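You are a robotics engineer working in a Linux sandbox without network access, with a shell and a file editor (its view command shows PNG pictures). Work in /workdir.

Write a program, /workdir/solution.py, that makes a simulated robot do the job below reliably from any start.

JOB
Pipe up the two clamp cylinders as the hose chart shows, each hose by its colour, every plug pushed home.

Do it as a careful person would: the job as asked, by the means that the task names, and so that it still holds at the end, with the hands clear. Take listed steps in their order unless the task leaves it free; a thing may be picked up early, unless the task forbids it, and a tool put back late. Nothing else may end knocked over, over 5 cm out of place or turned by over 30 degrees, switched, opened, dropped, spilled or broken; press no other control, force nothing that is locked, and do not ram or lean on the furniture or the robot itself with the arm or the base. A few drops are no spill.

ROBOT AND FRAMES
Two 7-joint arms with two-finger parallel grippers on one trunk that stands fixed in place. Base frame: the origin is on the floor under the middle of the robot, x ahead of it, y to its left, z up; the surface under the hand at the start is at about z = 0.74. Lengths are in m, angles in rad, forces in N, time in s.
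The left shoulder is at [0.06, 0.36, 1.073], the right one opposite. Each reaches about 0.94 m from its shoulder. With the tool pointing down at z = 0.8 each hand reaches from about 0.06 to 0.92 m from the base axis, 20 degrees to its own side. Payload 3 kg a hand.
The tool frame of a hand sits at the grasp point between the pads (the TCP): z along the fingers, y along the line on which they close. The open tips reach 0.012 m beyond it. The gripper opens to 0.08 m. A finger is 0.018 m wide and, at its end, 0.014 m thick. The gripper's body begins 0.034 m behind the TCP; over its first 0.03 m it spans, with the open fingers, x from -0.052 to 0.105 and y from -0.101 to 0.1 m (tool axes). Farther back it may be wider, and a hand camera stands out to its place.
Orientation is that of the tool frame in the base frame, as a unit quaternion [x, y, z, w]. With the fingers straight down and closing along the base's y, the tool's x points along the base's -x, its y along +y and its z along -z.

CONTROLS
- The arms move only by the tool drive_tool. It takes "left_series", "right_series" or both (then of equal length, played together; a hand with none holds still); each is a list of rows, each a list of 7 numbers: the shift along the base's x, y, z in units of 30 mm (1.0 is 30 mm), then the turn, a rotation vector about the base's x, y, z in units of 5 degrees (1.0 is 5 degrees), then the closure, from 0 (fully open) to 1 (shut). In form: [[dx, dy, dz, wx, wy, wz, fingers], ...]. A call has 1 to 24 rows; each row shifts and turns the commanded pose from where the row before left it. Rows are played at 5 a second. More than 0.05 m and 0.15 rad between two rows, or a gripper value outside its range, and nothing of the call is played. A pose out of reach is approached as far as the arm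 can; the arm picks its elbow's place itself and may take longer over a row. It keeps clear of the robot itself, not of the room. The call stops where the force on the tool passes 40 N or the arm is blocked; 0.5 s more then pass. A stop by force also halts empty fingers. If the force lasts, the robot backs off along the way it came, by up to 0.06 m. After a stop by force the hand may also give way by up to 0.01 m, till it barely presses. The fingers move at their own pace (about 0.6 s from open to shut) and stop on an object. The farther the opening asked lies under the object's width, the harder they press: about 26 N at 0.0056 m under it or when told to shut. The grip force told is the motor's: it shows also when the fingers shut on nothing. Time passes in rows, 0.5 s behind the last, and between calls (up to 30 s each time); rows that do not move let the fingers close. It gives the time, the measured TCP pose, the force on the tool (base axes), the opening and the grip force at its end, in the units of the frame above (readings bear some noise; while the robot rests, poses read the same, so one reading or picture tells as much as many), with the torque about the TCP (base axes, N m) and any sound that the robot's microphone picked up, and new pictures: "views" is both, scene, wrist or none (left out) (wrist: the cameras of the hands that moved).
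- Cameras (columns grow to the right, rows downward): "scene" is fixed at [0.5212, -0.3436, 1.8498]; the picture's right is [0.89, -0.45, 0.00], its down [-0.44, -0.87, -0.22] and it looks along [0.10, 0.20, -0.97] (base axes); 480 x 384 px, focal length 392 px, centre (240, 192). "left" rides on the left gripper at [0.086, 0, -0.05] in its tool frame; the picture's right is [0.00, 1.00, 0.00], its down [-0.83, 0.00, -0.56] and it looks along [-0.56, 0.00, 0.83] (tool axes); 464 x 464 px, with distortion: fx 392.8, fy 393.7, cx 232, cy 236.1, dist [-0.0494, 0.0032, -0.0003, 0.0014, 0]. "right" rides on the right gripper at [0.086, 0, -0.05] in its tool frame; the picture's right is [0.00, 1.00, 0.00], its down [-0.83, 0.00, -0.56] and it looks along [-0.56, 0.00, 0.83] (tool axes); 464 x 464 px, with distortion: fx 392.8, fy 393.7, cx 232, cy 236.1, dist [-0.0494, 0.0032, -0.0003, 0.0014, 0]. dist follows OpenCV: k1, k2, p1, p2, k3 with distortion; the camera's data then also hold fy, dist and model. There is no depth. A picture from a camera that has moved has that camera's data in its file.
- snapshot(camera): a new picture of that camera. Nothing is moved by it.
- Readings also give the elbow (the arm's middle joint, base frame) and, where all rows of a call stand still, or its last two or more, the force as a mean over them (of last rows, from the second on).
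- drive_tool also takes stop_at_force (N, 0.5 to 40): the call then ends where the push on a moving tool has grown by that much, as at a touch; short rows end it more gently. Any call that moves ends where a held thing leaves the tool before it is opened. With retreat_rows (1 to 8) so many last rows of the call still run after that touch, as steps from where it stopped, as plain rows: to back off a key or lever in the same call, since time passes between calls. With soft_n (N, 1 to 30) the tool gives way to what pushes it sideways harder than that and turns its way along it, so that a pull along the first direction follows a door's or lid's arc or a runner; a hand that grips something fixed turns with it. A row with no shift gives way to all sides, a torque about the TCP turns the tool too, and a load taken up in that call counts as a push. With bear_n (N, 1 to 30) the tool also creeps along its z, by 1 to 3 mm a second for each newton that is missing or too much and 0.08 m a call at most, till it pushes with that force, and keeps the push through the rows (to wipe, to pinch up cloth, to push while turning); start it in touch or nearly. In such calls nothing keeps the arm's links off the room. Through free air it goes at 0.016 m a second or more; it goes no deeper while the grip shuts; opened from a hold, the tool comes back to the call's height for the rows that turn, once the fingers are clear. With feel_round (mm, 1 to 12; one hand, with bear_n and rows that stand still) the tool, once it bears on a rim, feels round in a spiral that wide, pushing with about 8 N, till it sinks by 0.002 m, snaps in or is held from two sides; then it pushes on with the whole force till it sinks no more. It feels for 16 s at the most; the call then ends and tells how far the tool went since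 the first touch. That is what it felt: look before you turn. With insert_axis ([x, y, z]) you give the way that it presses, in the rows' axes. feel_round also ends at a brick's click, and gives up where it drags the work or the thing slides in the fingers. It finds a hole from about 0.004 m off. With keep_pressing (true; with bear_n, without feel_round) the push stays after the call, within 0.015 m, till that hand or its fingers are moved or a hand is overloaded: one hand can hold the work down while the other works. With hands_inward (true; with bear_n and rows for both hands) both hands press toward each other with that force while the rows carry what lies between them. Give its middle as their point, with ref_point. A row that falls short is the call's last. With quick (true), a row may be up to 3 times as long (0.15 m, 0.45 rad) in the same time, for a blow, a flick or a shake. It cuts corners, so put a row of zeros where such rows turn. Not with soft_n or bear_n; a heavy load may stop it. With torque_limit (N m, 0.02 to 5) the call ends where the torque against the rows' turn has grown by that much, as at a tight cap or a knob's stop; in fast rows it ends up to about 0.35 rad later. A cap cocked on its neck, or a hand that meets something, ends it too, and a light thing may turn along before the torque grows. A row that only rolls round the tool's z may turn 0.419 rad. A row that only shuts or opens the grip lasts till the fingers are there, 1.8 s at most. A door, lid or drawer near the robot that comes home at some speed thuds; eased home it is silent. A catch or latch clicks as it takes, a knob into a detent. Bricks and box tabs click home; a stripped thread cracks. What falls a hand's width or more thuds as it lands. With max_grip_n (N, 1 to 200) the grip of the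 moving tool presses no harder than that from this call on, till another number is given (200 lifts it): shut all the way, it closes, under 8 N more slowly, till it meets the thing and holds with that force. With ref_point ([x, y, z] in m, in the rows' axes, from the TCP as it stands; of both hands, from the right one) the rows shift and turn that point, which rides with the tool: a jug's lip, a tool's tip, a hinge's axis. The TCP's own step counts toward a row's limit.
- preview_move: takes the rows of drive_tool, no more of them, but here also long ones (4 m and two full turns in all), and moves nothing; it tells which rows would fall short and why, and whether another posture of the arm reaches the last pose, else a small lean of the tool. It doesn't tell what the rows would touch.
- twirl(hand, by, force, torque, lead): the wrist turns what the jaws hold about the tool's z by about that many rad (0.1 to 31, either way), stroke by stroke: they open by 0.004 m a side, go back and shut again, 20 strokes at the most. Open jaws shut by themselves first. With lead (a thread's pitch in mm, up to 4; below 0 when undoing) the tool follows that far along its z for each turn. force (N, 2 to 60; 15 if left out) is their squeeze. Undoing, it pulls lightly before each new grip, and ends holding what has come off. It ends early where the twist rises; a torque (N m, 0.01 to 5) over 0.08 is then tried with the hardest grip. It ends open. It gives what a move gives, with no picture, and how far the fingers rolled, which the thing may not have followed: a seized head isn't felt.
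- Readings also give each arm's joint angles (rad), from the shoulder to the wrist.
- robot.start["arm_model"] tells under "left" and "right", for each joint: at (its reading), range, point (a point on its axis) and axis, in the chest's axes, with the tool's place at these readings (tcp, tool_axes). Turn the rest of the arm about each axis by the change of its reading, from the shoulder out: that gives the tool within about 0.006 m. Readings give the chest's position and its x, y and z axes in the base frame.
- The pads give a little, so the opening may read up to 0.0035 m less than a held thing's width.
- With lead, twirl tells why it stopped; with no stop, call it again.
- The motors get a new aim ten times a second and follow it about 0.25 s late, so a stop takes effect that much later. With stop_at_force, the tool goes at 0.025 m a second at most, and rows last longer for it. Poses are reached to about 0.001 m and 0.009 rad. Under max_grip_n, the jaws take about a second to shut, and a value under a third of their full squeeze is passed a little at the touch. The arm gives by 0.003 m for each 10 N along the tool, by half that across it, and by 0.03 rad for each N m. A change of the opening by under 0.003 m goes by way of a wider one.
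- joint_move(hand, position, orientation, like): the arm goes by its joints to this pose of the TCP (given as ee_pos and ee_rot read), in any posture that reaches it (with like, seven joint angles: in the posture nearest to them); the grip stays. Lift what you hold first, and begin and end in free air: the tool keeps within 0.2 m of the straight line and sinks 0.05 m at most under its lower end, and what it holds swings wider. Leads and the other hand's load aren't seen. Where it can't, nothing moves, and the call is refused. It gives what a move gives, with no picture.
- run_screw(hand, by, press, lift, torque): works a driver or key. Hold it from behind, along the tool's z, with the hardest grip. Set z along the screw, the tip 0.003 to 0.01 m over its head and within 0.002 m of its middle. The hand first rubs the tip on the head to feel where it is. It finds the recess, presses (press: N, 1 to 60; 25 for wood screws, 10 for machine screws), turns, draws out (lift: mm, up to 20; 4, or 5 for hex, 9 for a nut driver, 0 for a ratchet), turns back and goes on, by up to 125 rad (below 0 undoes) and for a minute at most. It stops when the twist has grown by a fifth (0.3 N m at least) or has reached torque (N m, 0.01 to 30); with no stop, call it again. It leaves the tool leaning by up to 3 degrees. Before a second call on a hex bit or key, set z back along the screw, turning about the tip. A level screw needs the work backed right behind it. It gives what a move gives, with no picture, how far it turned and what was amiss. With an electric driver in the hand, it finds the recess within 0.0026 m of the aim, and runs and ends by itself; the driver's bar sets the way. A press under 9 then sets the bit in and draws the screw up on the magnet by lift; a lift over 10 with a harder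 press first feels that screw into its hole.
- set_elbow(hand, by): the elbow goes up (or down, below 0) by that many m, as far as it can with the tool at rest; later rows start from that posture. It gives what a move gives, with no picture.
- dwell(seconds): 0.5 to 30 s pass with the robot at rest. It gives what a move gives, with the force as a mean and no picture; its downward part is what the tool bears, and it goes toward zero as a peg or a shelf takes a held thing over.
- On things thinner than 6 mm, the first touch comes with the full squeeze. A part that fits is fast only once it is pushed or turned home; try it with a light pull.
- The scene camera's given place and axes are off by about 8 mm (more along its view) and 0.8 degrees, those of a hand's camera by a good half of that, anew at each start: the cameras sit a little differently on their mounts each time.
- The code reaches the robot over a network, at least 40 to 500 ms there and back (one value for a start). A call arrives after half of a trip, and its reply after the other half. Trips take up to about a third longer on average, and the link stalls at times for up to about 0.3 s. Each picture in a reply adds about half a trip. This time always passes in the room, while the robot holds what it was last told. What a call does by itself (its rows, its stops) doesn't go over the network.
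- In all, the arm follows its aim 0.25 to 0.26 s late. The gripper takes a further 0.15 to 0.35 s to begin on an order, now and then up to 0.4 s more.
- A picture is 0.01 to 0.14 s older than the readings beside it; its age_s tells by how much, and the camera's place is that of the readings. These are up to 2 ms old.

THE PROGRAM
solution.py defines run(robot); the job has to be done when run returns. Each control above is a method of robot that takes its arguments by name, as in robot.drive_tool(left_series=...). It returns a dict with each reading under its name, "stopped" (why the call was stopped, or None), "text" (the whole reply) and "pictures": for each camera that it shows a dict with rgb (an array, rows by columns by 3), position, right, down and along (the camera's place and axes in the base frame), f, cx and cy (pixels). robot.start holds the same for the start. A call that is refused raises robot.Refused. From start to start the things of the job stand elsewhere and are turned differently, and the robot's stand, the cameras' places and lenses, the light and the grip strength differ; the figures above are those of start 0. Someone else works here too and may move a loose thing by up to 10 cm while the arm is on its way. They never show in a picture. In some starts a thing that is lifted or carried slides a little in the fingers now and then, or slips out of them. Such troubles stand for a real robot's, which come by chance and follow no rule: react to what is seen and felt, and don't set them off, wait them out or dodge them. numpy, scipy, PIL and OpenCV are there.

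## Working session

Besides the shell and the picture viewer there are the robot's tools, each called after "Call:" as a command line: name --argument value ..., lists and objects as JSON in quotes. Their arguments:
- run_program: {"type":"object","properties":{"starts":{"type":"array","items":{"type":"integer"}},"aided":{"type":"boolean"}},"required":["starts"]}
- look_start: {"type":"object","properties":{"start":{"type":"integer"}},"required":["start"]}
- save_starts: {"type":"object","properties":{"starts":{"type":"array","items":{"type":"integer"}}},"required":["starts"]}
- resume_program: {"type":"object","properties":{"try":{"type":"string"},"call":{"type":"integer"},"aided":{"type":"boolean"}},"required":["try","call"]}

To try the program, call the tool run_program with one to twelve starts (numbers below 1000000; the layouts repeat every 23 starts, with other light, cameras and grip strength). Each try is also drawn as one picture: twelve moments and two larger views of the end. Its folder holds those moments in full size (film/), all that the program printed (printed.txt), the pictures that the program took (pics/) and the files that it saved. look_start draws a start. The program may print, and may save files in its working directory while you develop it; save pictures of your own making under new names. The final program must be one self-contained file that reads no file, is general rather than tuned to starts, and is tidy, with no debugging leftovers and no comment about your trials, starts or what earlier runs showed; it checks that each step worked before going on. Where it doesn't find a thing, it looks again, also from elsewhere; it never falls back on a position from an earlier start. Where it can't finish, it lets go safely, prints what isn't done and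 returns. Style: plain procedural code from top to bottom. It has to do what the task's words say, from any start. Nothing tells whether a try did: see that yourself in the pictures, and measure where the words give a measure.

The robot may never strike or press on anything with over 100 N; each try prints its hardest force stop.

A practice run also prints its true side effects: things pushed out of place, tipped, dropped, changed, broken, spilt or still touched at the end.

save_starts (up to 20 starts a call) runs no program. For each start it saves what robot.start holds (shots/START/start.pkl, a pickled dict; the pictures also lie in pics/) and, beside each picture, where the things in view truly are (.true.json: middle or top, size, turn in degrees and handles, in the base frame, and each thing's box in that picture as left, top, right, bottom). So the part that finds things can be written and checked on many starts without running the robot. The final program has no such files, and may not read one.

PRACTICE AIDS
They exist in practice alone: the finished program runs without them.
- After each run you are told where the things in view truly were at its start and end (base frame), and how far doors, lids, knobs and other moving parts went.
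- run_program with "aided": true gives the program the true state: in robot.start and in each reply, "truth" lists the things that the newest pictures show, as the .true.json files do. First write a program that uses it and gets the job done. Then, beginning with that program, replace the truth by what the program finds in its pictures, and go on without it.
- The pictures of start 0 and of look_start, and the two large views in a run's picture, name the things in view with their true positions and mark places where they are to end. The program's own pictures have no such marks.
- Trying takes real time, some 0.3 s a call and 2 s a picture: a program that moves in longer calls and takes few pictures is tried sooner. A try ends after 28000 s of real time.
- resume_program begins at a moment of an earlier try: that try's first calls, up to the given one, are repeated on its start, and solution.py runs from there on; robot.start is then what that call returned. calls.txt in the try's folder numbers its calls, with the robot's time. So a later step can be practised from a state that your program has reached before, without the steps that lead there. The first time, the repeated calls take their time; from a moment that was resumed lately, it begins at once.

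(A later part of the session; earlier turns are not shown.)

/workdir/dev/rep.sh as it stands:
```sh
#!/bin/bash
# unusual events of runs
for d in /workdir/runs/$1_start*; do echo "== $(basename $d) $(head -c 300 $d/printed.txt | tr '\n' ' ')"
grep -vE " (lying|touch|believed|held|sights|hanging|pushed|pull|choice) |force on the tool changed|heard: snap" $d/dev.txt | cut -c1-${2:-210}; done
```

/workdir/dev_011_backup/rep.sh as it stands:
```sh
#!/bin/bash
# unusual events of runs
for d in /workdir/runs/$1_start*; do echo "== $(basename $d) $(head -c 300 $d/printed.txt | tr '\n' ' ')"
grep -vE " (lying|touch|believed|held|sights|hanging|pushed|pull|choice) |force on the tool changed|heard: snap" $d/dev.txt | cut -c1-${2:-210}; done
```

View /workdir/runs/011_start9/film.png

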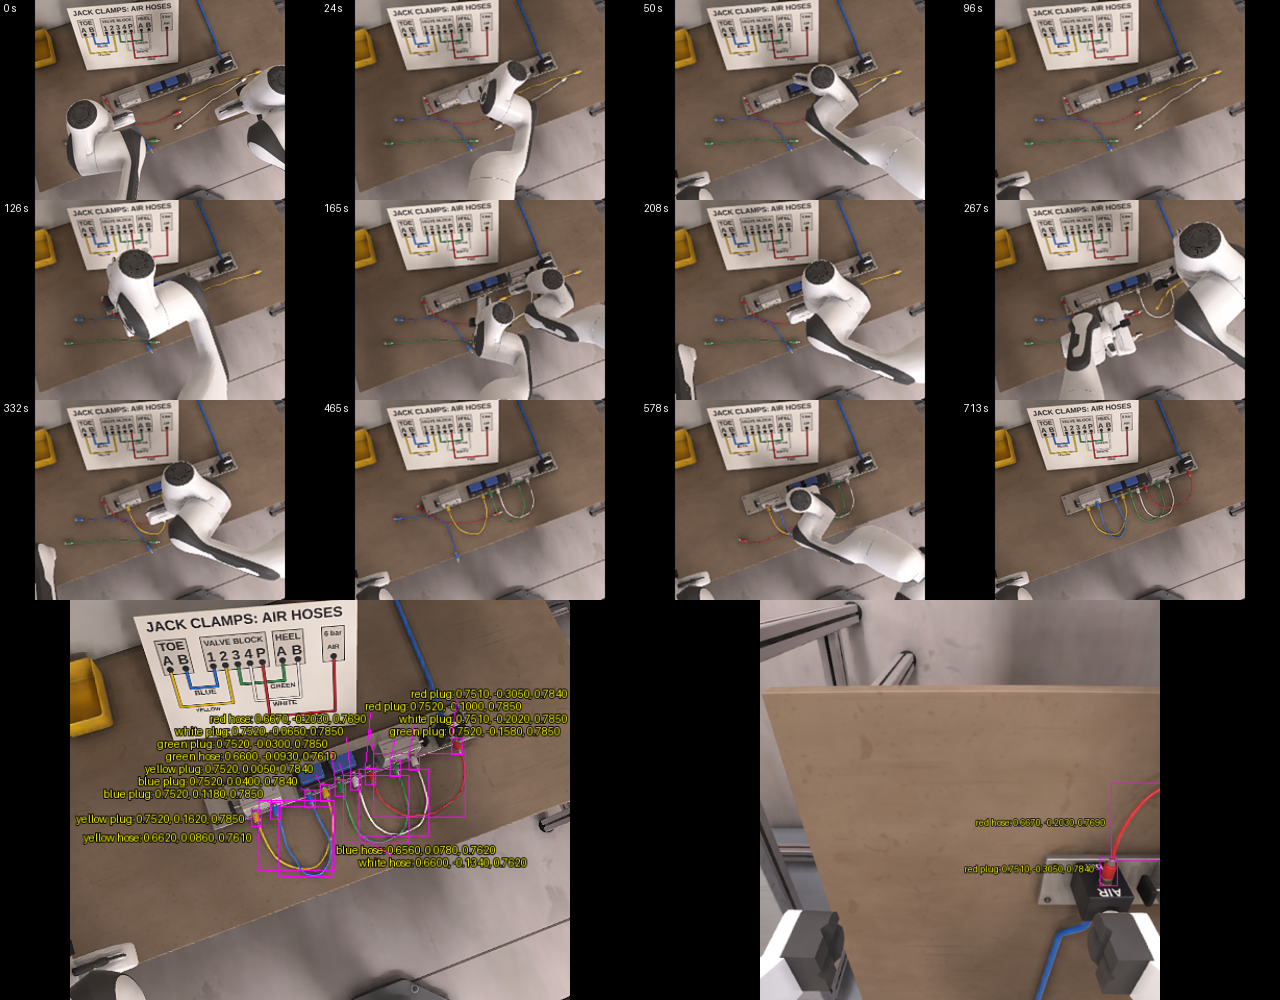

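Call:
run_program --starts '[0,1,2,3,4,5,6,7,8,10,11,13]' --aided true

```text
start 0: the program ran to its end; ended at 753 s after 434 calls; force stops 0; side effects: none; picture: runs/012_start0/film.png
truly, at the start (base frame, m): blue hose middle [0.74, 0.148, 0.749]; blue plug middle [0.888, 0.245, 0.747], turned -76.0 degrees; blue plug middle [0.653, -0.008, 0.747], turned 165.0 degrees; yellow hose middle [0.693, -0.386, 0.743]; yellow plug middle [0.726, -0.204, 0.747], turned -11.0 degrees; yellow plug middle [0.652, -0.567, 0.747], turned 169.0 degrees; green hose middle [0.607, 0.201, 0.743]; green plug middle [0.614, 0.386, 0.747], turned -4.0 degrees; green plug middle [0.59, 0.017, 0.747], turned 176.0 degrees; white hose middle [0.649, -0.181, 0.743]; white plug middle [0.626, 0.003, 0.747], turned 7.0 degrees; white plug middle [0.669, -0.365, 0.747], turned -173.0 degrees; red hose middle [0.684, 0.19, 0.743]; red plug middle [0.655, 0.373, 0.747], turned 4.0 degrees; red plug middle [0.706, 0.007, 0.747], turned -173.0 degrees
truly, at the end (base frame, m): blue hose middle [0.657, 0.031, 0.762]; blue plug middle [0.752, 0.068, 0.785], turned -89.0 degrees; blue plug middle [0.752, -0.01, 0.785], turned -90.0 degrees; yellow hose middle [0.659, 0.031, 0.768]; yellow plug middle [0.751, 0.112, 0.785], turned -90.0 degrees; yellow plug middle [0.751, -0.045, 0.785], turned -90.0 degrees; green hose middle [0.66, -0.143, 0.76]; green plug middle [0.752, -0.08, 0.785], turned -89.0 degrees; green plug middle [0.752, -0.208, 0.785], turned -90.0 degrees; white hose middle [0.649, -0.181, 0.743]; white plug middle [0.625, 0.003, 0.747], turned 7.0 degrees; white plug middle [0.669, -0.365, 0.747], turned -173.0 degrees; red hose middle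 [0.667, -0.253, 0.767]; red plug middle [0.752, -0.15, 0.785], turned -89.0 degrees; red plug middle [0.752, -0.355, 0.784], turned -90.0 degrees
home 8 ['4', 'HEEL B']
real s 936 pics 145

start 1: the program ran to its end; ended at 642 s after 378 calls; force stops 0; side effects: none; picture: runs/012_start1/film.png
truly, at the start (base frame, m): blue hose middle [0.65, 0.346, 0.744]; blue plug middle [0.656, 0.532, 0.747], turned -2.0 degrees; blue plug middle [0.633, 0.162, 0.747], turned 177.0 degrees; yellow hose middle [0.604, -0.138, 0.743]; yellow plug middle [0.578, 0.045, 0.747], turned 7.0 degrees; yellow plug middle [0.623, -0.322, 0.747], turned -173.0 degrees; green hose middle [0.638, 0.198, 0.743]; green plug middle [0.628, 0.382, 0.747], turned -5.0 degrees; green plug middle [0.644, 0.013, 0.747], turned -178.0 degrees; white hose middle [0.705, -0.204, 0.743]; white plug middle [0.68, -0.021, 0.747], turned 7.0 degrees; white plug middle [0.727, -0.388, 0.747], turned -173.0 degrees; red hose middle [0.697, 0.277, 0.743]; red plug middle [0.712, 0.461, 0.747], turned -6.0 degrees; red plug middle [0.674, 0.093, 0.747], turned 174.0 degrees
truly, at the end (base frame, m): blue hose middle [0.655, 0.183, 0.762]; blue plug middle [0.751, 0.218, 0.785], turned -90.0 degrees; blue plug middle [0.751, 0.14, 0.785], turned -90.0 degrees; yellow hose middle [0.661, 0.186, 0.766]; yellow plug middle [0.752, 0.262, 0.785], turned -90.0 degrees; yellow plug middle [0.752, 0.105, 0.785], turned -90.0 degrees; green hose middle [0.66, 0.012, 0.76]; green plug middle [0.752, 0.07, 0.785], turned -90.0 degrees; green plug middle [0.751, -0.058, 0.785], turned -90.0 degrees; white hose middle [0.66, -0.033, 0.763]; white plug middle [0.751, 0.035, 0.786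], turned -90.0 degrees; white plug middle [0.752, -0.102, 0.785], turned -90.0 degrees; red hose middle [0.667, -0.103, 0.765]; red plug middle [0.752, 0.0, 0.784], turned -89.0 degrees; red plug middle [0.751, -0.205, 0.784], turned -91.0 degrees
home 10 []
real s 923 pics 104

start 2: the program ran to its end; ended at 667 s after 367 calls; force stops 0; side effects: none; picture: runs/012_start2/film.png
truly, at the start (base frame, m): blue hose middle [0.709, 0.173, 0.744]; blue plug middle [0.753, 0.351, 0.747], turned -8.0 degrees; blue plug middle [0.642, 0.002, 0.747], turned 166.0 degrees; yellow hose middle [0.643, -0.271, 0.744]; yellow plug middle [0.647, -0.085, 0.747], turned -2.0 degrees; yellow plug middle [0.633, -0.455, 0.747], turned 178.0 degrees; green hose middle [0.634, 0.225, 0.743]; green plug middle [0.658, 0.408, 0.747], turned -9.0 degrees; green plug middle [0.599, 0.043, 0.747], turned 171.0 degrees; white hose middle [0.658, -0.194, 0.743]; white plug middle [0.594, -0.02, 0.747], turned 20.0 degrees; white plug middle [0.719, -0.369, 0.747], turned -160.0 degrees; red hose middle [0.698, 0.125, 0.743]; red plug middle [0.685, 0.309, 0.747], turned -1.0 degrees; red plug middle [0.699, -0.06, 0.747], turned 178.0 degrees
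truly, at the end (base frame, m): blue hose middle [0.657, 0.086, 0.761]; blue plug middle [0.752, 0.118, 0.785], turned -90.0 degrees; blue plug middle [0.752, 0.04, 0.785], turned -89.0 degrees; yellow hose middle [0.66, 0.083, 0.766]; yellow plug middle [0.752, 0.162, 0.784], turned -90.0 degrees; yellow plug middle [0.752, 0.005, 0.785], turned -90.0 degrees; green hose middle [0.66, -0.089, 0.761]; green plug middle [0.752, -0.03, 0.785], turned -90.0 degrees; green plug middle [0.751, -0.158, 0.785], turned -90.0 degrees; white hose middle [0.66, -0.133, 0.765]; white plug middle [0.752, -0.065, 0.785], turned -90.0 degrees; white plug middle [0.752, -0.202, 0.785], turned -90.0 degrees; red hose middle [0.667, -0.202, 0.768]; red plug middle [0.752, -0.1, 0.786], turned -90.0 degrees; red plug middle [0.751, -0.305, 0.785], turned -91.0 degrees
home 10 []
real s 912 pics 104

start 3: the program ran to its end; ended at 711 s after 378 calls; force stops 0; side effects: none; picture: runs/012_start3/film.png
truly, at the start (base frame, m): blue hose middle [0.648, 0.202, 0.743]; blue plug middle [0.641, 0.388, 0.747], turned 1.0 degrees; blue plug middle [0.645, 0.017, 0.747], turned -179.0 degrees; yellow hose middle [0.689, -0.285, 0.743]; yellow plug middle [0.728, -0.105, 0.747], turned -8.0 degrees; yellow plug middle [0.631, -0.46, 0.747], turned 166.0 degrees; green hose middle [0.597, 0.197, 0.743]; green plug middle [0.595, 0.382, 0.747], turned -1.0 degrees; green plug middle [0.588, 0.012, 0.747], turned 179.0 degrees; white hose middle [0.692, -0.292, 0.744]; white plug middle [0.662, -0.111, 0.747], turned 7.0 degrees; white plug middle [0.691, -0.475, 0.747], turned 171.0 degrees; red hose middle [0.619, 0.091, 0.743]; red plug middle [0.634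, 0.276, 0.747], turned -6.0 degrees; red plug middle [0.597, -0.092, 0.747], turned 174.0 degrees
truly, at the end (base frame, m): blue hose middle [0.658, 0.092, 0.762]; blue plug middle [0.752, 0.118, 0.785], turned -90.0 degrees; blue plug middle [0.752, 0.04, 0.785], turned -90.0 degrees; yellow hose middle [0.66, 0.083, 0.766]; yellow plug middle [0.751, 0.162, 0.785], turned -90.0 degrees; yellow plug middle [0.752, 0.005, 0.785], turned -91.0 degrees; green hose middle [0.66, -0.094, 0.76]; green plug middle [0.752, -0.03, 0.785], turned -90.0 degrees; green plug middle [0.751, -0.158, 0.785], turned -90.0 degrees; white hose middle [0.66, -0.135, 0.762]; white plug middle [0.751, -0.065, 0.785], turned -90.0 degrees; white plug middle [0.752, -0.202, 0.785], turned -90.0 degrees; red hose middle [0.668, -0.202, 0.766]; red plug middle [0.752, -0.1, 0.785], turned -89.0 degrees; red plug middle [0.751, -0.305, 0.784], turned -90.0 degrees
home 10 []
real s 944 pics 108

start 4: the program ran to its end; ended at 724 s after 374 calls; force stops 0; side effects: none; picture: runs/012_start4/film.png
truly, at the start (base frame, m): blue hose middle [0.72, 0.375, 0.743]; blue plug middle [0.695, 0.559, 0.747], turned 6.0 degrees; blue plug middle [0.733, 0.19, 0.747], turned -174.0 degrees; yellow hose middle [0.683, -0.228, 0.743]; yellow plug middle [0.66, -0.045, 0.747], turned 6.0 degrees; green hose middle [0.624, 0.357, 0.743]; green plug middle [0.621, 0.542, 0.747], turned -2.0 degrees; green plug middle [0.618, 0.172, 0.747], turned 180.0 degrees; white hose middle [0.627, -0.136, 0.743]; white plug middle [0.658, 0.047, 0.747], turned -10.0 degrees; red hose middle [0.68, 0.242, 0.743]; red plug middle [0.697, 0.424, 0.747], turned -19.0 degrees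; red plug middle [0.699, 0.059, 0.747], turned -169.0 degrees
truly, at the end (base frame, m): blue hose middle [0.655, 0.182, 0.761]; blue plug middle [0.751, 0.218, 0.784], turned -91.0 degrees; blue plug middle [0.751, 0.14, 0.785], turned -91.0 degrees; yellow hose middle [0.66, 0.183, 0.766]; yellow plug middle [0.75, 0.262, 0.785], turned -90.0 degrees; yellow plug middle [0.752, 0.105, 0.785], turned -90.0 degrees; green hose middle [0.659, 0.007, 0.76]; green plug middle [0.751, 0.07, 0.784], turned -90.0 degrees; green plug middle [0.751, -0.058, 0.785], turned -90.0 degrees; white hose middle [0.66, -0.035, 0.763]; white plug middle [0.752, 0.035, 0.785], turned -90.0 degrees; white plug middle [0.752, -0.102, 0.785], turned -90.0 degrees; red hose middle [0.668, -0.101, 0.765]; red plug middle [0.752, 0.0, 0.785], turned -90.0 degrees; red plug middle [0.751, -0.205, 0.784], turned -92.0 degrees
home 10 []
real s 889 pics 104

start 5: the program ran to its end; ended at 710 s after 381 calls; force stops 0; side effects: none; picture: runs/012_start5/film.png
truly, at the start (base frame, m): blue hose middle [0.67, 0.261, 0.743]; blue plug middle [0.657, 0.446, 0.747], turned 2.0 degrees; blue plug middle [0.671, 0.075, 0.747], turned -178.0 degrees; yellow hose middle [0.633, -0.25, 0.743]; yellow plug middle [0.64, -0.065, 0.747], turned -3.0 degrees; green hose middle [0.598, 0.184, 0.743]; green plug middle [0.583, 0.369, 0.747], turned 3.0 degrees; green plug middle [0.603, -0.001, 0.747], turned -177.0 degrees; white hose middle [0.733, -0.254, 0.743]; white plug middle [0.683, -0.075, 0.747], turned 17.0 degrees; red hose middle [0.632, 0.245, 0.743]; red plug middle [0.625, 0.43, 0.747], turned 1.0 degrees; red plug middle [0.632, 0.06, 0.747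], turned -179.0 degrees
truly, at the end (base frame, m): blue hose middle [0.656, 0.131, 0.763]; blue plug middle [0.752, 0.168, 0.785], turned -90.0 degrees; blue plug middle [0.752, 0.09, 0.785], turned -90.0 degrees; yellow hose middle [0.662, 0.135, 0.761]; yellow plug middle [0.752, 0.212, 0.785], turned -90.0 degrees; yellow plug middle [0.752, 0.055, 0.785], turned -90.0 degrees; green hose middle [0.66, -0.045, 0.76]; green plug middle [0.752, 0.02, 0.785], turned -90.0 degrees; green plug middle [0.752, -0.108, 0.785], turned -90.0 degrees; white hose middle [0.66, -0.088, 0.761]; white plug middle [0.751, -0.015, 0.785], turned -89.0 degrees; white plug middle [0.751, -0.152, 0.785], turned -90.0 degrees; red hose middle [0.668, -0.152, 0.766]; red plug middle [0.752, -0.05, 0.786], turned -90.0 degrees; red plug middle [0.752, -0.255, 0.784], turned -91.0 degrees
home 10 []
real s 901 pics 108

start 6: the program ran to its end; ended at 640 s after 364 calls; force stops 0; side effects: none; picture: runs/012_start6/film.png
truly, at the start (base frame, m): blue hose middle [0.71, 0.208, 0.743]; blue plug middle [0.74, 0.39, 0.747], turned -5.0 degrees; blue plug middle [0.663, 0.031, 0.747], turned 174.0 degrees; yellow hose middle [0.613, -0.297, 0.743]; yellow plug middle [0.589, -0.113, 0.747], turned 6.0 degrees; yellow plug middle [0.63, -0.481, 0.747], turned -174.0 degrees; green hose middle [0.636, 0.235, 0.743]; green plug middle [0.644, 0.42, 0.747], turned -4.0 degrees; green plug middle [0.618, 0.05, 0.747], turned 176.0 degrees; white hose middle [0.715, -0.316, 0.743]; white plug middle [0.677, -0.134, 0.747], turned 11.0 degrees; white plug middle [0.748, -0.498, 0.747], turned -169.0 degrees; red hose middle [0.726, 0.157, 0.744];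 red plug middle [0.695, 0.338, 0.747], turned 5.0 degrees; red plug middle [0.725, -0.026, 0.747], turned 172.0 degrees
truly, at the end (base frame, m): blue hose middle [0.656, 0.079, 0.763]; blue plug middle [0.752, 0.118, 0.785], turned -90.0 degrees; blue plug middle [0.752, 0.04, 0.785], turned -90.0 degrees; yellow hose middle [0.662, 0.085, 0.761]; yellow plug middle [0.752, 0.162, 0.784], turned -90.0 degrees; yellow plug middle [0.752, 0.005, 0.785], turned -90.0 degrees; green hose middle [0.66, -0.094, 0.76]; green plug middle [0.752, -0.03, 0.785], turned -90.0 degrees; green plug middle [0.752, -0.158, 0.785], turned -90.0 degrees; white hose middle [0.661, -0.136, 0.763]; white plug middle [0.752, -0.065, 0.785], turned -90.0 degrees; white plug middle [0.752, -0.202, 0.785], turned -90.0 degrees; red hose middle [0.668, -0.202, 0.766]; red plug middle [0.752, -0.1, 0.785], turned -89.0 degrees; red plug middle [0.752, -0.305, 0.784], turned -90.0 degrees
home 10 []
real s 864 pics 104

start 7: the program ran to its end; ended at 639 s after 382 calls; force stops 0; side effects: none; picture: runs/012_start7/film.png
truly, at the start (base frame, m): blue hose middle [0.664, 0.211, 0.743]; blue plug middle [0.669, 0.396, 0.747], turned -3.0 degrees; blue plug middle [0.649, 0.026, 0.747], turned 177.0 degrees; yellow hose middle [0.606, -0.28, 0.743]; yellow plug middle [0.619, -0.095, 0.747], turned -5.0 degrees; yellow plug middle [0.584, -0.464, 0.747], turned 175.0 degrees; green hose middle [0.603, 0.175, 0.743]; green plug middle [0.591, 0.36, 0.747], turned 2.0 degrees; green plug middle [0.605, -0.01, 0.747], turned -178.0 degrees; white hose middle [0.71, -0.271, 0.743]; white plug middle [0.691, -0.087, 0.747], turned 5.0 degrees; white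 plug middle [0.725, -0.456, 0.747], turned -175.0 degrees; red hose middle [0.713, 0.195, 0.743]; red plug middle [0.702, 0.38, 0.747], turned 2.0 degrees; red plug middle [0.716, 0.01, 0.747], turned -178.0 degrees
truly, at the end (base frame, m): blue hose middle [0.656, 0.083, 0.762]; blue plug middle [0.751, 0.118, 0.785], turned -90.0 degrees; blue plug middle [0.751, 0.04, 0.785], turned -90.0 degrees; yellow hose middle [0.66, 0.082, 0.767]; yellow plug middle [0.751, 0.162, 0.785], turned -89.0 degrees; yellow plug middle [0.752, 0.005, 0.785], turned -90.0 degrees; green hose middle [0.661, -0.103, 0.759]; green plug middle [0.751, -0.03, 0.785], turned -90.0 degrees; green plug middle [0.751, -0.158, 0.784], turned -89.0 degrees; white hose middle [0.66, -0.137, 0.763]; white plug middle [0.751, -0.065, 0.786], turned -90.0 degrees; white plug middle [0.751, -0.202, 0.785], turned -90.0 degrees; red hose middle [0.668, -0.2, 0.766]; red plug middle [0.752, -0.1, 0.785], turned -90.0 degrees; red plug middle [0.751, -0.305, 0.784], turned -91.0 degrees
home 10 []
real s 861 pics 106

start 8: the program ran to its end; ended at 781 s after 386 calls; force stops 1, the hardest at 40 N; side effects: none; picture: runs/012_start8/film.png
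truly, at the start (base frame, m): blue hose middle [0.732, 0.274, 0.744]; blue plug middle [0.772, 0.454, 0.747], turned -12.0 degrees; blue plug middle [0.678, 0.098, 0.747], turned 170.0 degrees; yellow hose middle [0.707, -0.275, 0.745]; yellow plug middle [0.738, -0.094, 0.747], turned -21.0 degrees; yellow plug middle [0.702, -0.46, 0.747], turned -178.0 degrees; green hose middle [0.612, 0.173, 0.743]; green plug middle [0.583, 0.356, 0.747], turned 7.0 degrees; green plug middle [0.63, -0.011, 0.747], turned -173.0 degrees; white hose middle [0.723, -0.311, 0.743]; white plug middle [0.682, -0.132, 0.747], turned 0.0 degrees; white plug middle [0.795, -0.481, 0.747], turned -154.0 degrees; red hose middle [0.719, 0.216, 0.743]; red plug middle [0.733, 0.4, 0.747], turned -10.0 degrees; red plug middle [0.705, 0.032, 0.747], turned 176.0 degrees
truly, at the end (base frame, m): blue hose middle [0.654, 0.079, 0.764]; yellow hose middle [0.662, 0.085, 0.762]; yellow plug middle [0.752, 0.162, 0.785], turned -90.0 degrees; green hose middle [0.659, -0.094, 0.761]; green plug middle [0.749, -0.03, 0.786], turned -90.0 degrees; green plug middle [0.752, -0.158, 0.785], turned -90.0 degrees; white hose middle [0.66, -0.135, 0.762]; white plug middle [0.751, -0.065, 0.785], turned -90.0 degrees; red hose middle [0.665, -0.201, 0.769]; red plug middle [0.752, -0.1, 0.784], turned -89.0 degrees; red plug middle [0.746, -0.305, 0.787], turned -90.0 degrees
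home 10 []
real s 955 pics 106

start 10: the program ran to its end; ended at 567 s after 325 calls; force stops 0; side effects: none; picture: runs/012_start10/film.png
truly, at the start (base frame, m): blue hose middle [0.657, 0.32, 0.744]; blue plug middle [0.649, 0.505, 0.747], turned -4.0 degrees; blue plug middle [0.653, 0.135, 0.747], turned -180.0 degrees; yellow hose middle [0.709, -0.246, 0.743]; yellow plug middle [0.723, -0.061, 0.747], turned -6.0 degrees; green hose middle [0.652, 0.383, 0.743]; green plug middle [0.692, 0.564, 0.747], turned -12.0 degrees; green plug middle [0.608, 0.203, 0.747], turned 169.0 degrees; white hose middle [0.673, -0.096, 0.744]; white plug middle [0.608, 0.077, 0.747], turned 20.0 degrees; white plug middle [0.736, -0.27, 0.747], turned -157.0 degrees; red hose middle [0.75, 0.297, 0.743]; red plug middle [0.765, 0.482, 0.747], turned -6.0 degrees; red plug middle [0.727, 0.113, 0.747], turned 174.0 degrees
truly, at the end (base frame, m): blue hose middle [0.657, 0.181, 0.764]; blue plug middle [0.751, 0.218, 0.786], turned 97.0 degrees; blue plug middle [0.752, 0.14, 0.785], turned 165.0 degrees; yellow hose middle [0.667, 0.035, 0.743]; yellow plug middle [0.664, 0.221, 0.747], turned 1.0 degrees; yellow plug middle [0.668, -0.15, 0.747], turned -178.0 degrees; green hose middle [0.66, 0.008, 0.763]; green plug middle [0.752, 0.07, 0.785], turned -91.0 degrees; green plug middle [0.752, -0.058, 0.786], turned -91.0 degrees; white hose middle [0.661, -0.035, 0.762]; white plug middle [0.752, 0.035, 0.785], turned -90.0 degrees; white plug middle [0.752, -0.102, 0.785], turned -90.0 degrees; red hose middle [0.67, -0.102, 0.76]; red plug middle [0.751, 0.0, 0.785], turned -89.0 degrees; red plug middle [0.751, -0.205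, 0.784], turned -91.0 degrees
home 8 ['2', 'TOE A']
real s 774 pics 95

start 11: the program ran to its end; ended at 781 s after 430 calls; force stops 1, the hardest at 40 N; side effects: none; picture: runs/012_start11/film.png
truly, at the start (base frame, m): blue hose middle [0.743, 0.266, 0.743]; blue plug middle [0.781, 0.443, 0.747], turned -7.0 degrees; blue plug middle [0.645, 0.115, 0.747], turned 137.0 degrees; yellow hose middle [0.586, -0.27, 0.743]; yellow plug middle [0.575, -0.085, 0.747], turned 2.0 degrees; yellow plug middle [0.589, -0.455, 0.747], turned -178.0 degrees; green hose middle [0.614, 0.257, 0.743]; green plug middle [0.62, 0.442, 0.747], turned -9.0 degrees; green plug middle [0.609, 0.071, 0.747], turned 178.0 degrees; white hose middle [0.632, -0.215, 0.743]; white plug middle [0.616, -0.03, 0.747], turned 4.0 degrees; white plug middle [0.643, -0.4, 0.747], turned -176.0 degrees; red hose middle [0.665, 0.186, 0.743]; red plug middle [0.637, 0.369, 0.747], turned 7.0 degrees; red plug middle [0.694, 0.003, 0.747], turned -168.0 degrees
truly, at the end (base frame, m): blue hose middle [0.655, 0.08, 0.764]; blue plug middle [0.751, 0.118, 0.786], turned -90.0 degrees; blue plug middle [0.751, 0.04, 0.785], turned -90.0 degrees; yellow hose middle [0.662, 0.083, 0.761]; yellow plug middle [0.751, 0.162, 0.785], turned -90.0 degrees; yellow plug middle [0.752, 0.005, 0.784], turned -90.0 degrees; green hose middle [0.66, -0.095, 0.759]; green plug middle [0.751, -0.03, 0.784], turned -90.0 degrees; green plug middle [0.752, -0.158, 0.784], turned -90.0 degrees; white hose middle [0.66, -0.133, 0.763]; white plug middle [0.751, -0.065, 0.786], turned -90.0 degrees; white plug middle [0.751, -0.202, 0.785], turned -90.0 degrees; red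 hose middle [0.669, -0.201, 0.765]; red plug middle [0.752, -0.1, 0.785], turned -90.0 degrees; red plug middle [0.751, -0.305, 0.784], turned -90.0 degrees
home 10 []
real s 1032 pics 117

start 13: the program ran to its end; ended at 630 s after 358 calls; force stops 0; side effects: none; picture: runs/012_start13/film.png
truly, at the start (base frame, m): blue hose middle [0.717, 0.166, 0.744]; blue plug middle [0.775, 0.342, 0.747], turned -19.0 degrees; blue plug middle [0.649, -0.006, 0.747], turned 166.0 degrees; yellow hose middle [0.685, -0.253, 0.743]; yellow plug middle [0.663, -0.069, 0.747], turned 5.0 degrees; yellow plug middle [0.698, -0.438, 0.747], turned -175.0 degrees; green hose middle [0.585, 0.138, 0.743]; green plug middle [0.579, 0.323, 0.747], turned 0.0 degrees; green plug middle [0.581, -0.047, 0.747], turned -180.0 degrees; white hose middle [0.634, -0.3, 0.743]; white plug middle [0.623, -0.115, 0.747], turned 3.0 degrees; white plug middle [0.641, -0.485, 0.747], turned -177.0 degrees; red hose middle [0.702, 0.189, 0.743]; red plug middle [0.684, 0.374, 0.747], turned 4.0 degrees; red plug middle [0.712, 0.004, 0.747], turned -175.0 degrees
truly, at the end (base frame, m): blue hose middle [0.656, 0.032, 0.764]; blue plug middle [0.752, 0.068, 0.785], turned -90.0 degrees; blue plug middle [0.752, -0.01, 0.785], turned -90.0 degrees; yellow hose middle [0.685, -0.253, 0.743]; yellow plug middle [0.663, -0.069, 0.747], turned 5.0 degrees; yellow plug middle [0.698, -0.438, 0.747], turned -175.0 degrees; green hose middle [0.66, -0.144, 0.759]; green plug middle [0.751, -0.08, 0.784], turned -92.0 degrees; green plug middle [0.752, -0.208, 0.785], turned -90.0 degrees; white hose middle [0.661, -0.185, 0.763]; white plug middle [0.752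, -0.115, 0.785], turned -91.0 degrees; white plug middle [0.752, -0.252, 0.785], turned -90.0 degrees; red hose middle [0.667, -0.253, 0.765]; red plug middle [0.751, -0.15, 0.785], turned -89.0 degrees; red plug middle [0.752, -0.355, 0.784], turned -91.0 degrees
home 8 ['2', 'TOE A']
real s 832 pics 96
```

```bash
cd /workdir/dev && ./rep.sh 012 230 | grep -v " chart "
```

```text
== 012_start0 home 8 ['4', 'HEEL B'] real s 936 pics 145 
   #5 t=7.8 drive_tool: left hand out of reach, approached as far as the arm can: row 6 (row 6: the arm is stretched; short by 0.006 m and 0.0 rad)
#144 t=233.9 SLID
#315 t=520.2 FAILED white
#316 t=525.2 unwind left [1.117, -0.272, -1.318, 2.281, -0.323, 0.953, 0.005]
#333 t=553.4 FAILED white
#334 t=560.0 unwind left [1.11, -0.291, -1.312, 2.285, -0.353, 0.965, 0.01]
#349 t=588.4 FAILED white
#350 t=592.9 unwind left [1.129, -0.283, -1.33, 2.276, -0.33, 0.965, 0.0]
#365 t=619.3 FAILED white
#366 t=623.7 unwind left [1.124, -0.279, -1.319, 2.276, -0.33, 0.97, 0.007]
#381 t=649.6 FAILED white
#382 t=653.9 unwind left [1.121, -0.269, -1.319, 2.271, -0.312, 0.97, -0.009]
#397 t=680.8 FAILED white
#398 t=685.4 unwind left [1.117, -0.278, -1.316, 2.276, -0.323, 0.963, -0.007]
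#413 t=711.3 FAILED white
#414 t=715.9 unwind left [1.115, -0.271, -1.314, 2.271, -0.321, 0.97, -0.007]
#431 t=743.5 FAILED white
#432 t=749.3 unwind left [1.133, -0.297, -1.328, 2.276, -0.347, 0.97, 0.014]
== 012_start1 home 10 [] real s 923 pics 104 
#220 t=363.1 SLID
#234 t=390.4 SLID
#354 t=601.4 SLID
== 012_start10 home 8 ['2', 'TOE A'] real s 774 pics 95 
#236 t=421.2 SLID
#290 t=513.2 SLID
== 012_start11 home 10 [] real s 1032 pics 117 
#162 t=279.7 SLID
#291 t=507.8 SLID
#356 t=624.4 SLID
   #359 t=639.9 drive_tool: the right tool went since the first touch: [-0.0001, -0.0038, 0.0003] | stops so far: 1, the hardest at 40 N | stopped in row 10 (right hand): the force on the tool passed its limit at 40 N (the reading
   #360 t=640.8 drive_tool: stops so far: 1, the hardest at 40 N
   #361 t=641.6 drive_tool: stops so far: 1, the hardest at 40 N
   #362 t=642.5 drive_tool: stops so far: 1, the hardest at 40 N
   #363 t=643.4 drive_tool: stops so far: 1, the hardest at 40 N
   #365 t=645.8 drive_tool: stops so far: 1, the hardest at 40 N
   #366 t=646.6 drive_tool: stops so far: 1, the hardest at 40 N
   #367 t=664.5 drive_tool: the right tool went since the first touch: [0.0003, -0.0031, 0.0077] | stops so far: 1, the hardest at 40 N
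   #368 t=665.4 drive_tool: stops so far: 1, the hardest at 40 N
   #369 t=666.2 drive_tool: stops so far: 1, the hardest at 40 N
   #370 t=667.1 drive_tool: stops so far: 1, the hardest at 40 N
   #371 t=668.2 drive_tool: stops so far: 1, the hardest at 40 N
   #373 t=670.3 drive_tool: stops so far: 1, the hardest at 40 N
   #374 t=671.2 drive_tool: stops so far: 1, the hardest at 40 N
   #375 t=672.1 drive_tool: stops so far: 1, the hardest at 40 N
   #376 t=689.8 drive_tool: the right tool went since the first touch: [0.0004, -0.0004, 0.0039] | stops so far: 1, the hardest at 40 N
   #377 t=690.7 drive_tool: stops so far: 1, the hardest at 40 N
   #378 t=691.8 drive_tool: stops so far: 1, the hardest at 40 N
   #379 t=692.7 drive_tool: stops so far: 1, the hardest at 40 N
   #380 t=693.6 drive_tool: stops so far: 1, the hardest at 40 N
#380 t=693.6 RETRY left
   #381 t=699.1 drive_tool: stops so far: 1, the hardest at 40 N
   #382 t=700.1 drive_tool: stops so far: 1, the hardest at 40 N
   #383 t=701.7 drive_tool: stops so far: 1, the hardest at 40 N
   #384 t=702.8 drive_tool: stops so far: 1, the hardest at 40 N
   #385 t=708.3 drive_tool: stops so far: 1, the hardest at 40 N
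   #386 t=709.2 drive_tool: stops so far: 1, the hardest at 40 N
   #387 t=710.7 drive_tool: stops so far: 1, the hardest at 40 N
   #388 t=711.6 drive_tool: stops so far: 1, the hardest at 40 N
   #389 t=716.7 drive_tool: stops so far: 1, the hardest at 40 N
   #390 t=721.9 drive_tool: stops so far: 1, the hardest at 40 N
   #391 t=723.2 drive_tool: stops so far: 1, the hardest at 40 N
   #396 t=725.8 drive_tool: stops so far: 1, the hardest at 40 N
   #398 t=728.1 drive_tool: stops so far: 1, the hardest at 40 N
   #399 t=729.0 drive_tool: stops so far: 1, the hardest at 40 N
   #400 t=729.9 drive_tool: stops so far: 1, the hardest at 40 N
   #401 t=731.8 drive_tool: stops so far: 1, the hardest at 40 N
   #403 t=736.9 drive_tool: stops so far: 1, the hardest at 40 N
   #405 t=741.1 drive_tool: stops so far: 1, the hardest at 40 N
   #407 t=743.2 drive_tool: stops so far: 1, the hardest at 40 N
   #408 t=744.1 drive_tool: stops so far: 1, the hardest at 40 N
   #409 t=745.0 drive_tool: stops so far: 1, the hardest at 40 N
   #411 t=749.9 drive_tool: stops so far: 1, the hardest at 40 N
   #412 t=750.8 drive_tool: stops so far: 1, the hardest at 40 N
   #413 t=751.7 drive_tool: stops so far: 1, the hardest at 40 N
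   #414 t=753.4 drive_tool: stops so far: 1, the hardest at 40 N
   #415 t=754.5 drive_tool: stops so far: 1, the hardest at 40 N
   #416 t=757.2 drive_tool: stops so far: 1, the hardest at 40 N
   #417 t=758.9 drive_tool: stops so far: 1, the hardest at 40 N
   #419 t=762.5 drive_tool: stops so far: 1, the hardest at 40 N
   #421 t=764.5 drive_tool: stops so far: 1, the hardest at 40 N
   #422 t=765.4 drive_tool: stops so far: 1, the hardest at 40 N
   #423 t=766.3 drive_tool: stops so far: 1, the hardest at 40 N
   #425 t=771.2 drive_tool: stops so far: 1, the hardest at 40 N
   #426 t=772.1 drive_tool: stops so far: 1, the hardest at 40 N
   #427 t=773.6 drive_tool: stops so far: 1, the hardest at 40 N
   #428 t=774.6 drive_tool: stops so far: 1, the hardest at 40 N
   #429 t=779.5 drive_tool: stops so far: 1, the hardest at 40 N
   #430 t=781.4 drive_tool: stops so far: 1, the hardest at 40 N
== 012_start13 home 8 ['2', 'TOE A'] real s 832 pics 96 
   #5 t=8.5 drive_tool: left hand out of reach, approached as far as the arm can: row 6 (row 6: the arm is stretched; short by 0.011 m and 0.017 rad)
#202 t=349.2 RETRY right
#221 t=380.6 SLID
#237 t=411.3 SLID
   #241 t=428.8 drive_tool: left hand out of reach, approached as far as the arm can: row 3, 4, 5, 6, 7, 8, 9, 10 (row 3: the arm is stretched; short by 0.0 m and 0.0 rad)
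   #250 t=449.5 drive_tool: left hand out of reach, approached as far as the arm can: row 4, 5, 6, 7, 8, 9, 10 (row 4: the arm is stretched; short by 0.0 m and 0.0 rad)
   #259 t=470.5 drive_tool: left hand out of reach, approached as far as the arm can: row 4, 5, 6, 7, 8, 9, 10 (row 4: the arm is stretched; short by 0.0 m and 0.0 rad)
== 012_start2 home 10 [] real s 912 pics 104 
#293 t=522.9 SLID
== 012_start3 home 10 [] real s 944 pics 108 
== 012_start4 home 10 [] real s 889 pics 104 
#98 t=177.8 SLID
#218 t=409.5 SLID
== 012_start5 home 10 [] real s 901 pics 108 
#294 t=546.6 SLID
== 012_start6 home 10 [] real s 864 pics 104 
== 012_start7 home 10 [] real s 861 pics 106 
#223 t=369.5 SLID
== 012_start8 home 10 [] real s 955 pics 106 
   #61 t=108.2 drive_tool: stops so far: 1, the hardest at 40 N | stopped in row 5 (left hand): the force on the tool passed its limit at 40 N (the readings are from after the stop); the commanded pose is now the measured one
   #62 t=109.6 drive_tool: stops so far: 1, the hardest at 40 N
   #64 t=112.6 drive_tool: stops so far: 1, the hardest at 40 N
   #65 t=117.2 drive_tool: stops so far: 1, the hardest at 40 N
   #66 t=122.2 drive_tool: stops so far: 1, the hardest at 40 N
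   #67 t=127.4 drive_tool: stops so far: 1, the hardest at 40 N
   #68 t=132.7 drive_tool: stops so far: 1, the hardest at 40 N
   #69 t=134.1 drive_tool: stops so far: 1, the hardest at 40 N
   #74 t=137.8 drive_tool: stops so far: 1, the hardest at 40 N
   #76 t=140.7 drive_tool: stops so far: 1, the hardest at 40 N
   #77 t=141.7 drive_tool: stops so far: 1, the hardest at 40 N
   #78 t=143.3 drive_tool: stops so far: 1, the hardest at 40 N
   #80 t=149.9 drive_tool: stops so far: 1, the hardest at 40 N
   #82 t=154.2 drive_tool: stops so far: 1, the hardest at 40 N
   #84 t=156.8 drive_tool: stops so far: 1, the hardest at 40 N
   #85 t=157.8 drive_tool: stops so far: 1, the hardest at 40 N
   #86 t=158.8 drive_tool: stops so far: 1, the hardest at 40 N
   #88 t=164.0 drive_tool: stops so far: 1, the hardest at 40 N
   #89 t=165.0 drive_tool: stops so far: 1, the hardest at 40 N
   #90 t=166.8 drive_tool: stops so far: 1, the hardest at 40 N
   #91 t=168.7 drive_tool: stops so far: 1, the hardest at 40 N
   #92 t=172.9 drive_tool: stops so far: 1, the hardest at 40 N
   #93 t=175.4 drive_tool: stops so far: 1, the hardest at 40 N
   #95 t=179.4 drive_tool: stops so far: 1, the hardest at 40 N
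#96 t=179.4 SLID
   #97 t=182.5 drive_tool: stops so far: 1, the hardest at 40 N
   #98 t=183.5 drive_tool: stops so far: 1, the hardest at 40 N
   #100 t=190.2 drive_tool: stops so far: 1, the hardest at 40 N
   #101 t=191.2 drive_tool: stops so far: 1, the hardest at 40 N
   #102 t=192.6 drive_tool: stops so far: 1, the hardest at 40 N
   #103 t=194.0 drive_tool: stops so far: 1, the hardest at 40 N
   #104 t=198.4 drive_tool: stops so far: 1, the hardest at 40 N
   #105 t=200.2 drive_tool: stops so far: 1, the hardest at 40 N
   #106 t=203.7 drive_tool: stops so far: 1, the hardest at 40 N
   #109 t=207.6 drive_tool: stops so far: 1, the hardest at 40 N
   #112 t=211.5 drive_tool: stops so far: 1, the hardest at 40 N
   #115 t=216.9 drive_tool: stops so far: 1, the hardest at 40 N
   #117 t=225.9 drive_tool: stops so far: 1, the hardest at 40 N
   #119 t=227.6 drive_tool: stops so far: 1, the hardest at 40 N
   #121 t=229.9 drive_tool: stops so far: 1, the hardest at 40 N
   #122 t=230.9 drive_tool: stops so far: 1, the hardest at 40 N
   #123 t=232.8 drive_tool: stops so far: 1, the hardest at 40 N
   #124 t=234.0 drive_tool: stops so far: 1, the hardest at 40 N
   #126 t=237.0 drive_tool: stops so far: 1, the hardest at 40 N
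   #127 t=239.2 drive_tool: stops so far: 1, the hardest at 40 N
   #128 t=243.6 drive_tool: stops so far: 1, the hardest at 40 N
   #129 t=248.6 drive_tool: stops so far: 1, the hardest at 40 N
   #130 t=253.8 drive_tool: stops so far: 1, the hardest at 40 N
   #131 t=259.1 drive_tool: stops so far: 1, the hardest at 40 N
   #132 t=261.2 drive_tool: stops so far: 1, the hardest at 40 N
   #137 t=265.1 drive_tool: stops so far: 1, the hardest at 40 N
   #139 t=267.9 drive_tool: stops so far: 1, the hardest at 40 N
   #140 t=268.9 drive_tool: stops so far: 1, the hardest at 40 N
   #141 t=269.9 drive_tool: stops so far: 1, the hardest at 40 N
   #142 t=271.9 drive_tool: stops so far: 1, the hardest at 40 N
   #144 t=278.2 drive_tool: stops so far: 1, the hardest at 40 N
   #146 t=283.1 drive_tool: stops so far: 1, the hardest at 40 N
   #148 t=285.5 drive_tool: stops so far: 1, the hardest at 40 N
   #149 t=286.6 drive_tool: stops so far: 1, the hardest at 40 N
   #150 t=287.6 drive_tool: stops so far: 1, the hardest at 40 N
   #152 t=292.9 drive_tool: stops so far: 1, the hardest at 40 N
   #153 t=293.9 drive_tool: stops so far: 1, the hardest at 40 N
   #154 t=295.3 drive_tool: stops so far: 1, the hardest at 40 N
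   #155 t=296.5 drive_tool: stops so far: 1, the hardest at 40 N
   #156 t=300.7 drive_tool: stops so far: 1, the hardest at 40 N
   #157 t=303.0 drive_tool: stops so far: 1, the hardest at 40 N
   #159 t=306.8 drive_tool: stops so far: 1, the hardest at 40 N
   #161 t=309.9 drive_tool: stops so far: 1, the hardest at 40 N
   #162 t=310.9 drive_tool: stops so far: 1, the hardest at 40 N
   #163 t=311.9 drive_tool: stops so far: 1, the hardest at 40 N
   #165 t=317.4 drive_tool: stops so far: 1, the hardest at 40 N
   #166 t=318.4 drive_tool: stops so far: 1, the hardest at 40 N
   #167 t=319.8 drive_tool: stops so far: 1, the hardest at 40 N
   #168 t=321.0 drive_tool: stops so far: 1, the hardest at 40 N
   #169 t=325.4 drive_tool: stops so far: 1, the hardest at 40 N
   #170 t=327.4 drive_tool: stops so far: 1, the hardest at 40 N
   #171 t=330.8 drive_tool: stops so far: 1, the hardest at 40 N
   #174 t=334.0 drive_tool: stops so far: 1, the hardest at 40 N
   #177 t=337.3 drive_tool: stops so far: 1, the hardest at 40 N
   #180 t=341.9 drive_tool: stops so far: 1, the hardest at 40 N
   #182 t=351.1 drive_tool: stops so far: 1, the hardest at 40 N
   #184 t=352.8 drive_tool: stops so far: 1, the hardest at 40 N
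   #186 t=355.4 drive_tool: stops so far: 1, the hardest at 40 N
   #187 t=356.5 drive_tool: stops so far: 1, the hardest at 40 N
   #188 t=357.5 drive_tool: stops so far: 1, the hardest at 40 N
   #190 t=361.1 drive_tool: stops so far: 1, the hardest at 40 N
   #192 t=364.1 drive_tool: stops so far: 1, the hardest at 40 N
   #193 t=366.5 drive_tool: stops so far: 1, the hardest at 40 N
   #194 t=370.9 drive_tool: stops so far: 1, the hardest at 40 N
   #195 t=376.0 drive_tool: stops so far: 1, the hardest at 40 N
   #196 t=381.2 drive_tool: stops so far: 1, the hardest at 40 N
   #197 t=386.4 drive_tool: stops so far: 1, the hardest at 40 N
   #198 t=387.8 drive_tool: stops so far: 1, the hardest at 40 N
   #203 t=391.4 drive_tool: stops so far: 1, the hardest at 40 N
   #205 t=394.0 drive_tool: stops so far: 1, the hardest at 40 N
   #206 t=395.0 drive_tool: stops so far: 1, the hardest at 40 N
   #207 t=396.0 drive_tool: stops so far: 1, the hardest at 40 N
   #208 t=397.9 drive_tool: stops so far: 1, the hardest at 40 N
   #210 t=404.3 drive_tool: stops so far: 1, the hardest at 40 N
   #212 t=408.7 drive_tool: stops so far: 1, the hardest at 40 N
   #214 t=411.4 drive_tool: stops so far: 1, the hardest at 40 N
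   #215 t=412.4 drive_tool: stops so far: 1, the hardest at 40 N
   #216 t=413.5 drive_tool: stops so far: 1, the hardest at 40 N
   #218 t=418.7 drive_tool: stops so far: 1, the hardest at 40 N
   #219 t=419.7 drive_tool: stops so far: 1, the hardest at 40 N
   #220 t=420.7 drive_tool: stops so far: 1, the hardest at 40 N
   #221 t=422.1 drive_tool: stops so far: 1, the hardest at 40 N
   #222 t=423.3 drive_tool: stops so far: 1, the hardest at 40 N
   #223 t=426.9 drive_tool: stops so far: 1, the hardest at 40 N
   #224 t=429.0 drive_tool: stops so far: 1, the hardest at 40 N
   #226 t=432.7 drive_tool: stops so far: 1, the hardest at 40 N
   #228 t=435.5 drive_tool: stops so far: 1, the hardest at 40 N
   #229 t=436.5 drive_tool: stops so far: 1, the hardest at 40 N
   #231 t=441.9 drive_tool: stops so far: 1, the hardest at 40 N
   #232 t=442.9 drive_tool: stops so far: 1, the hardest at 40 N
   #233 t=443.9 drive_tool: stops so far: 1, the hardest at 40 N
   #234 t=446.1 drive_tool: stops so far: 1, the hardest at 40 N
   #235 t=447.4 drive_tool: stops so far: 1, the hardest at 40 N
   #236 t=452.4 drive_tool: stops so far: 1, the hardest at 40 N
   #237 t=454.9 drive_tool: stops so far: 1, the hardest at 40 N
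   #238 t=459.1 drive_tool: stops so far: 1, the hardest at 40 N
   #241 t=463.1 drive_tool: stops so far: 1, the hardest at 40 N
   #244 t=467.0 drive_tool: stops so far: 1, the hardest at 40 N
   #247 t=472.4 drive_tool: stops so far: 1, the hardest at 40 N
   #249 t=481.4 drive_tool: stops so far: 1, the hardest at 40 N
   #251 t=483.1 drive_tool: stops so far: 1, the hardest at 40 N
   #253 t=486.4 drive_tool: stops so far: 1, the hardest at 40 N
   #254 t=488.2 drive_tool: stops so far: 1, the hardest at 40 N
   #255 t=489.5 drive_tool: stops so far: 1, the hardest at 40 N
   #257 t=492.4 drive_tool: stops so far: 1, the hardest at 40 N
   #258 t=494.8 drive_tool: stops so far: 1, the hardest at 40 N
   #259 t=499.2 drive_tool: stops so far: 1, the hardest at 40 N
   #260 t=504.2 drive_tool: stops so far: 1, the hardest at 40 N
   #261 t=509.5 drive_tool: stops so far: 1, the hardest at 40 N
   #262 t=515.4 drive_tool: stops so far: 1, the hardest at 40 N
   #263 t=516.8 drive_tool: stops so far: 1, the hardest at 40 N
   #268 t=520.6 drive_tool: stops so far: 1, the hardest at 40 N
   #270 t=523.4 drive_tool: stops so far: 1, the hardest at 40 N
   #271 t=524.4 drive_tool: stops so far: 1, the hardest at 40 N
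   #272 t=525.4 drive_tool: stops so far: 1, the hardest at 40 N
   #273 t=527.0 drive_tool: stops so far: 1, the hardest at 40 N
   #275 t=533.6 drive_tool: stops so far: 1, the hardest at 40 N
   #277 t=537.9 drive_tool: stops so far: 1, the hardest at 40 N
   #279 t=540.6 drive_tool: stops so far: 1, the hardest at 40 N
   #280 t=541.6 drive_tool: stops so far: 1, the hardest at 40 N
   #281 t=542.6 drive_tool: stops so far: 1, the hardest at 40 N
   #283 t=547.9 drive_tool: stops so far: 1, the hardest at 40 N
   #284 t=548.9 drive_tool: stops so far: 1, the hardest at 40 N
   #285 t=549.9 drive_tool: stops so far: 1, the hardest at 40 N
   #286 t=551.7 drive_tool: stops so far: 1, the hardest at 40 N
   #287 t=553.1 drive_tool: stops so far: 1, the hardest at 40 N
   #288 t=556.3 drive_tool: stops so far: 1, the hardest at 40 N
   #289 t=558.3 drive_tool: stops so far: 1, the hardest at 40 N
   #291 t=562.2 drive_tool: stops so far: 1, the hardest at 40 N
   #293 t=564.8 drive_tool: stops so far: 1, the hardest at 40 N
   #294 t=565.8 drive_tool: stops so far: 1, the hardest at 40 N
   #296 t=570.9 drive_tool: stops so far: 1, the hardest at 40 N
   #297 t=572.0 drive_tool: stops so far: 1, the hardest at 40 N
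   #298 t=573.0 drive_tool: stops so far: 1, the hardest at 40 N
   #299 t=575.1 drive_tool: stops so far: 1, the hardest at 40 N
   #300 t=576.5 drive_tool: stops so far: 1, the hardest at 40 N
   #301 t=580.9 drive_tool: stops so far: 1, the hardest at 40 N
   #302 t=582.5 drive_tool: stops so far: 1, the hardest at 40 N
   #303 t=586.7 drive_tool: stops so far: 1, the hardest at 40 N
   #306 t=590.6 drive_tool: stops so far: 1, the hardest at 40 N
   #309 t=593.9 drive_tool: stops so far: 1, the hardest at 40 N
   #312 t=599.2 drive_tool: stops so far: 1, the hardest at 40 N
   #314 t=608.3 drive_tool: stops so far: 1, the hardest at 40 N
   #316 t=610.0 drive_tool: stops so far: 1, the hardest at 40 N
   #318 t=612.5 drive_tool: stops so far: 1, the hardest at 40 N
   #319 t=613.5 drive_tool: stops so far: 1, the hardest at 40 N
   #320 t=614.5 drive_tool: stops so far: 1, the hardest at 40 N
   #321 t=616.4 drive_tool: stops so far: 1, the hardest at 40 N
   #322 t=617.6 drive_tool: stops so far: 1, the hardest at 40 N
   #324 t=621.0 drive_tool: stops so far: 1, the hardest at 40 N
   #325 t=623.9 drive_tool: stops so far: 1, the hardest at 40 N
   #326 t=629.1 drive_tool: stops so far: 1, the hardest at 40 N
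   #327 t=634.1 drive_tool: stops so far: 1, the hardest at 40 N
   #328 t=639.3 drive_tool: stops so far: 1, the hardest at 40 N
   #329 t=644.7 drive_tool: stops so far: 1, the hardest at 40 N
   #330 t=646.1 drive_tool: stops so far: 1, the hardest at 40 N
   #335 t=649.9 drive_tool: stops so far: 1, the hardest at 40 N
   #337 t=652.7 drive_tool: stops so far: 1, the hardest at 40 N
   #338 t=653.7 drive_tool: stops so far: 1, the hardest at 40 N
   #339 t=654.7 drive_tool: stops so far: 1, the hardest at 40 N
   #340 t=656.3 drive_tool: stops so far: 1, the hardest at 40 N
   #342 t=662.7 drive_tool: stops so far: 1, the hardest at 40 N
   #344 t=667.1 drive_tool: stops so far: 1, the hardest at 40 N
#345 t=667.1 SLID
   #346 t=669.9 drive_tool: stops so far: 1, the hardest at 40 N
   #347 t=670.9 drive_tool: stops so far: 1, the hardest at 40 N
   #348 t=671.9 drive_tool: stops so far: 1, the hardest at 40 N
   #349 t=689.7 drive_tool: the right tool went since the first touch: [0.0, 0.0002, 0.0005] | stops so far: 1, the hardest at 40 N
   #350 t=690.7 drive_tool: stops so far: 1, the hardest at 40 N
   #351 t=691.8 drive_tool: stops so far: 1, the hardest at 40 N
   #352 t=692.8 drive_tool: stops so far: 1, the hardest at 40 N
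   #353 t=693.8 drive_tool: stops so far: 1, the hardest at 40 N
   #355 t=696.3 drive_tool: stops so far: 1, the hardest at 40 N
   #356 t=697.3 drive_tool: stops so far: 1, the hardest at 40 N
   #357 t=715.1 drive_tool: the right tool went since the first touch: [-0.0011, 0.0, 0.002] | stops so far: 1, the hardest at 40 N
   #358 t=716.1 drive_tool: stops so far: 1, the hardest at 40 N
   #359 t=717.1 drive_tool: stops so far: 1, the hardest at 40 N
   #360 t=718.1 drive_tool: stops so far: 1, the hardest at 40 N
   #361 t=719.3 drive_tool: stops so far: 1, the hardest at 40 N
#362 t=719.3 SLID
   #363 t=722.4 drive_tool: stops so far: 1, the hardest at 40 N
   #364 t=723.4 drive_tool: stops so far: 1, the hardest at 40 N
   #365 t=724.4 drive_tool: stops so far: 1, the hardest at 40 N
   #367 t=744.6 drive_tool: stops so far: 1, the hardest at 40 N
   #368 t=745.6 drive_tool: stops so far: 1, the hardest at 40 N
   #369 t=746.6 drive_tool: stops so far: 1, the hardest at 40 N
   #370 t=748.5 drive_tool: stops so far: 1, the hardest at 40 N
   #371 t=749.8 drive_tool: stops so far: 1, the hardest at 40 N
   #372 t=753.4 drive_tool: stops so far: 1, the hardest at 40 N
   #373 t=755.2 drive_tool: stops so far: 1, the hardest at 40 N
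   #375 t=759.1 drive_tool: stops so far: 1, the hardest at 40 N
   #377 t=761.8 drive_tool: stops so far: 1, the hardest at 40 N
   #378 t=762.8 drive_tool: stops so far: 1, the hardest at 40 N
   #379 t=763.8 drive_tool: stops so far: 1, the hardest at 40 N
   #381 t=768.9 drive_tool: stops so far: 1, the hardest at 40 N
   #382 t=769.9 drive_tool: stops so far: 1, the hardest at 40 N
   #383 t=771.1 drive_tool: stops so far: 1, the hardest at 40 N
   #384 t=772.5 drive_tool: stops so far: 1, the hardest at 40 N
   #385 t=777.8 drive_tool: stops so far: 1, the hardest at 40 N
   #386 t=780.6 drive_tool: stops so far: 1, the hardest at 40 N
```

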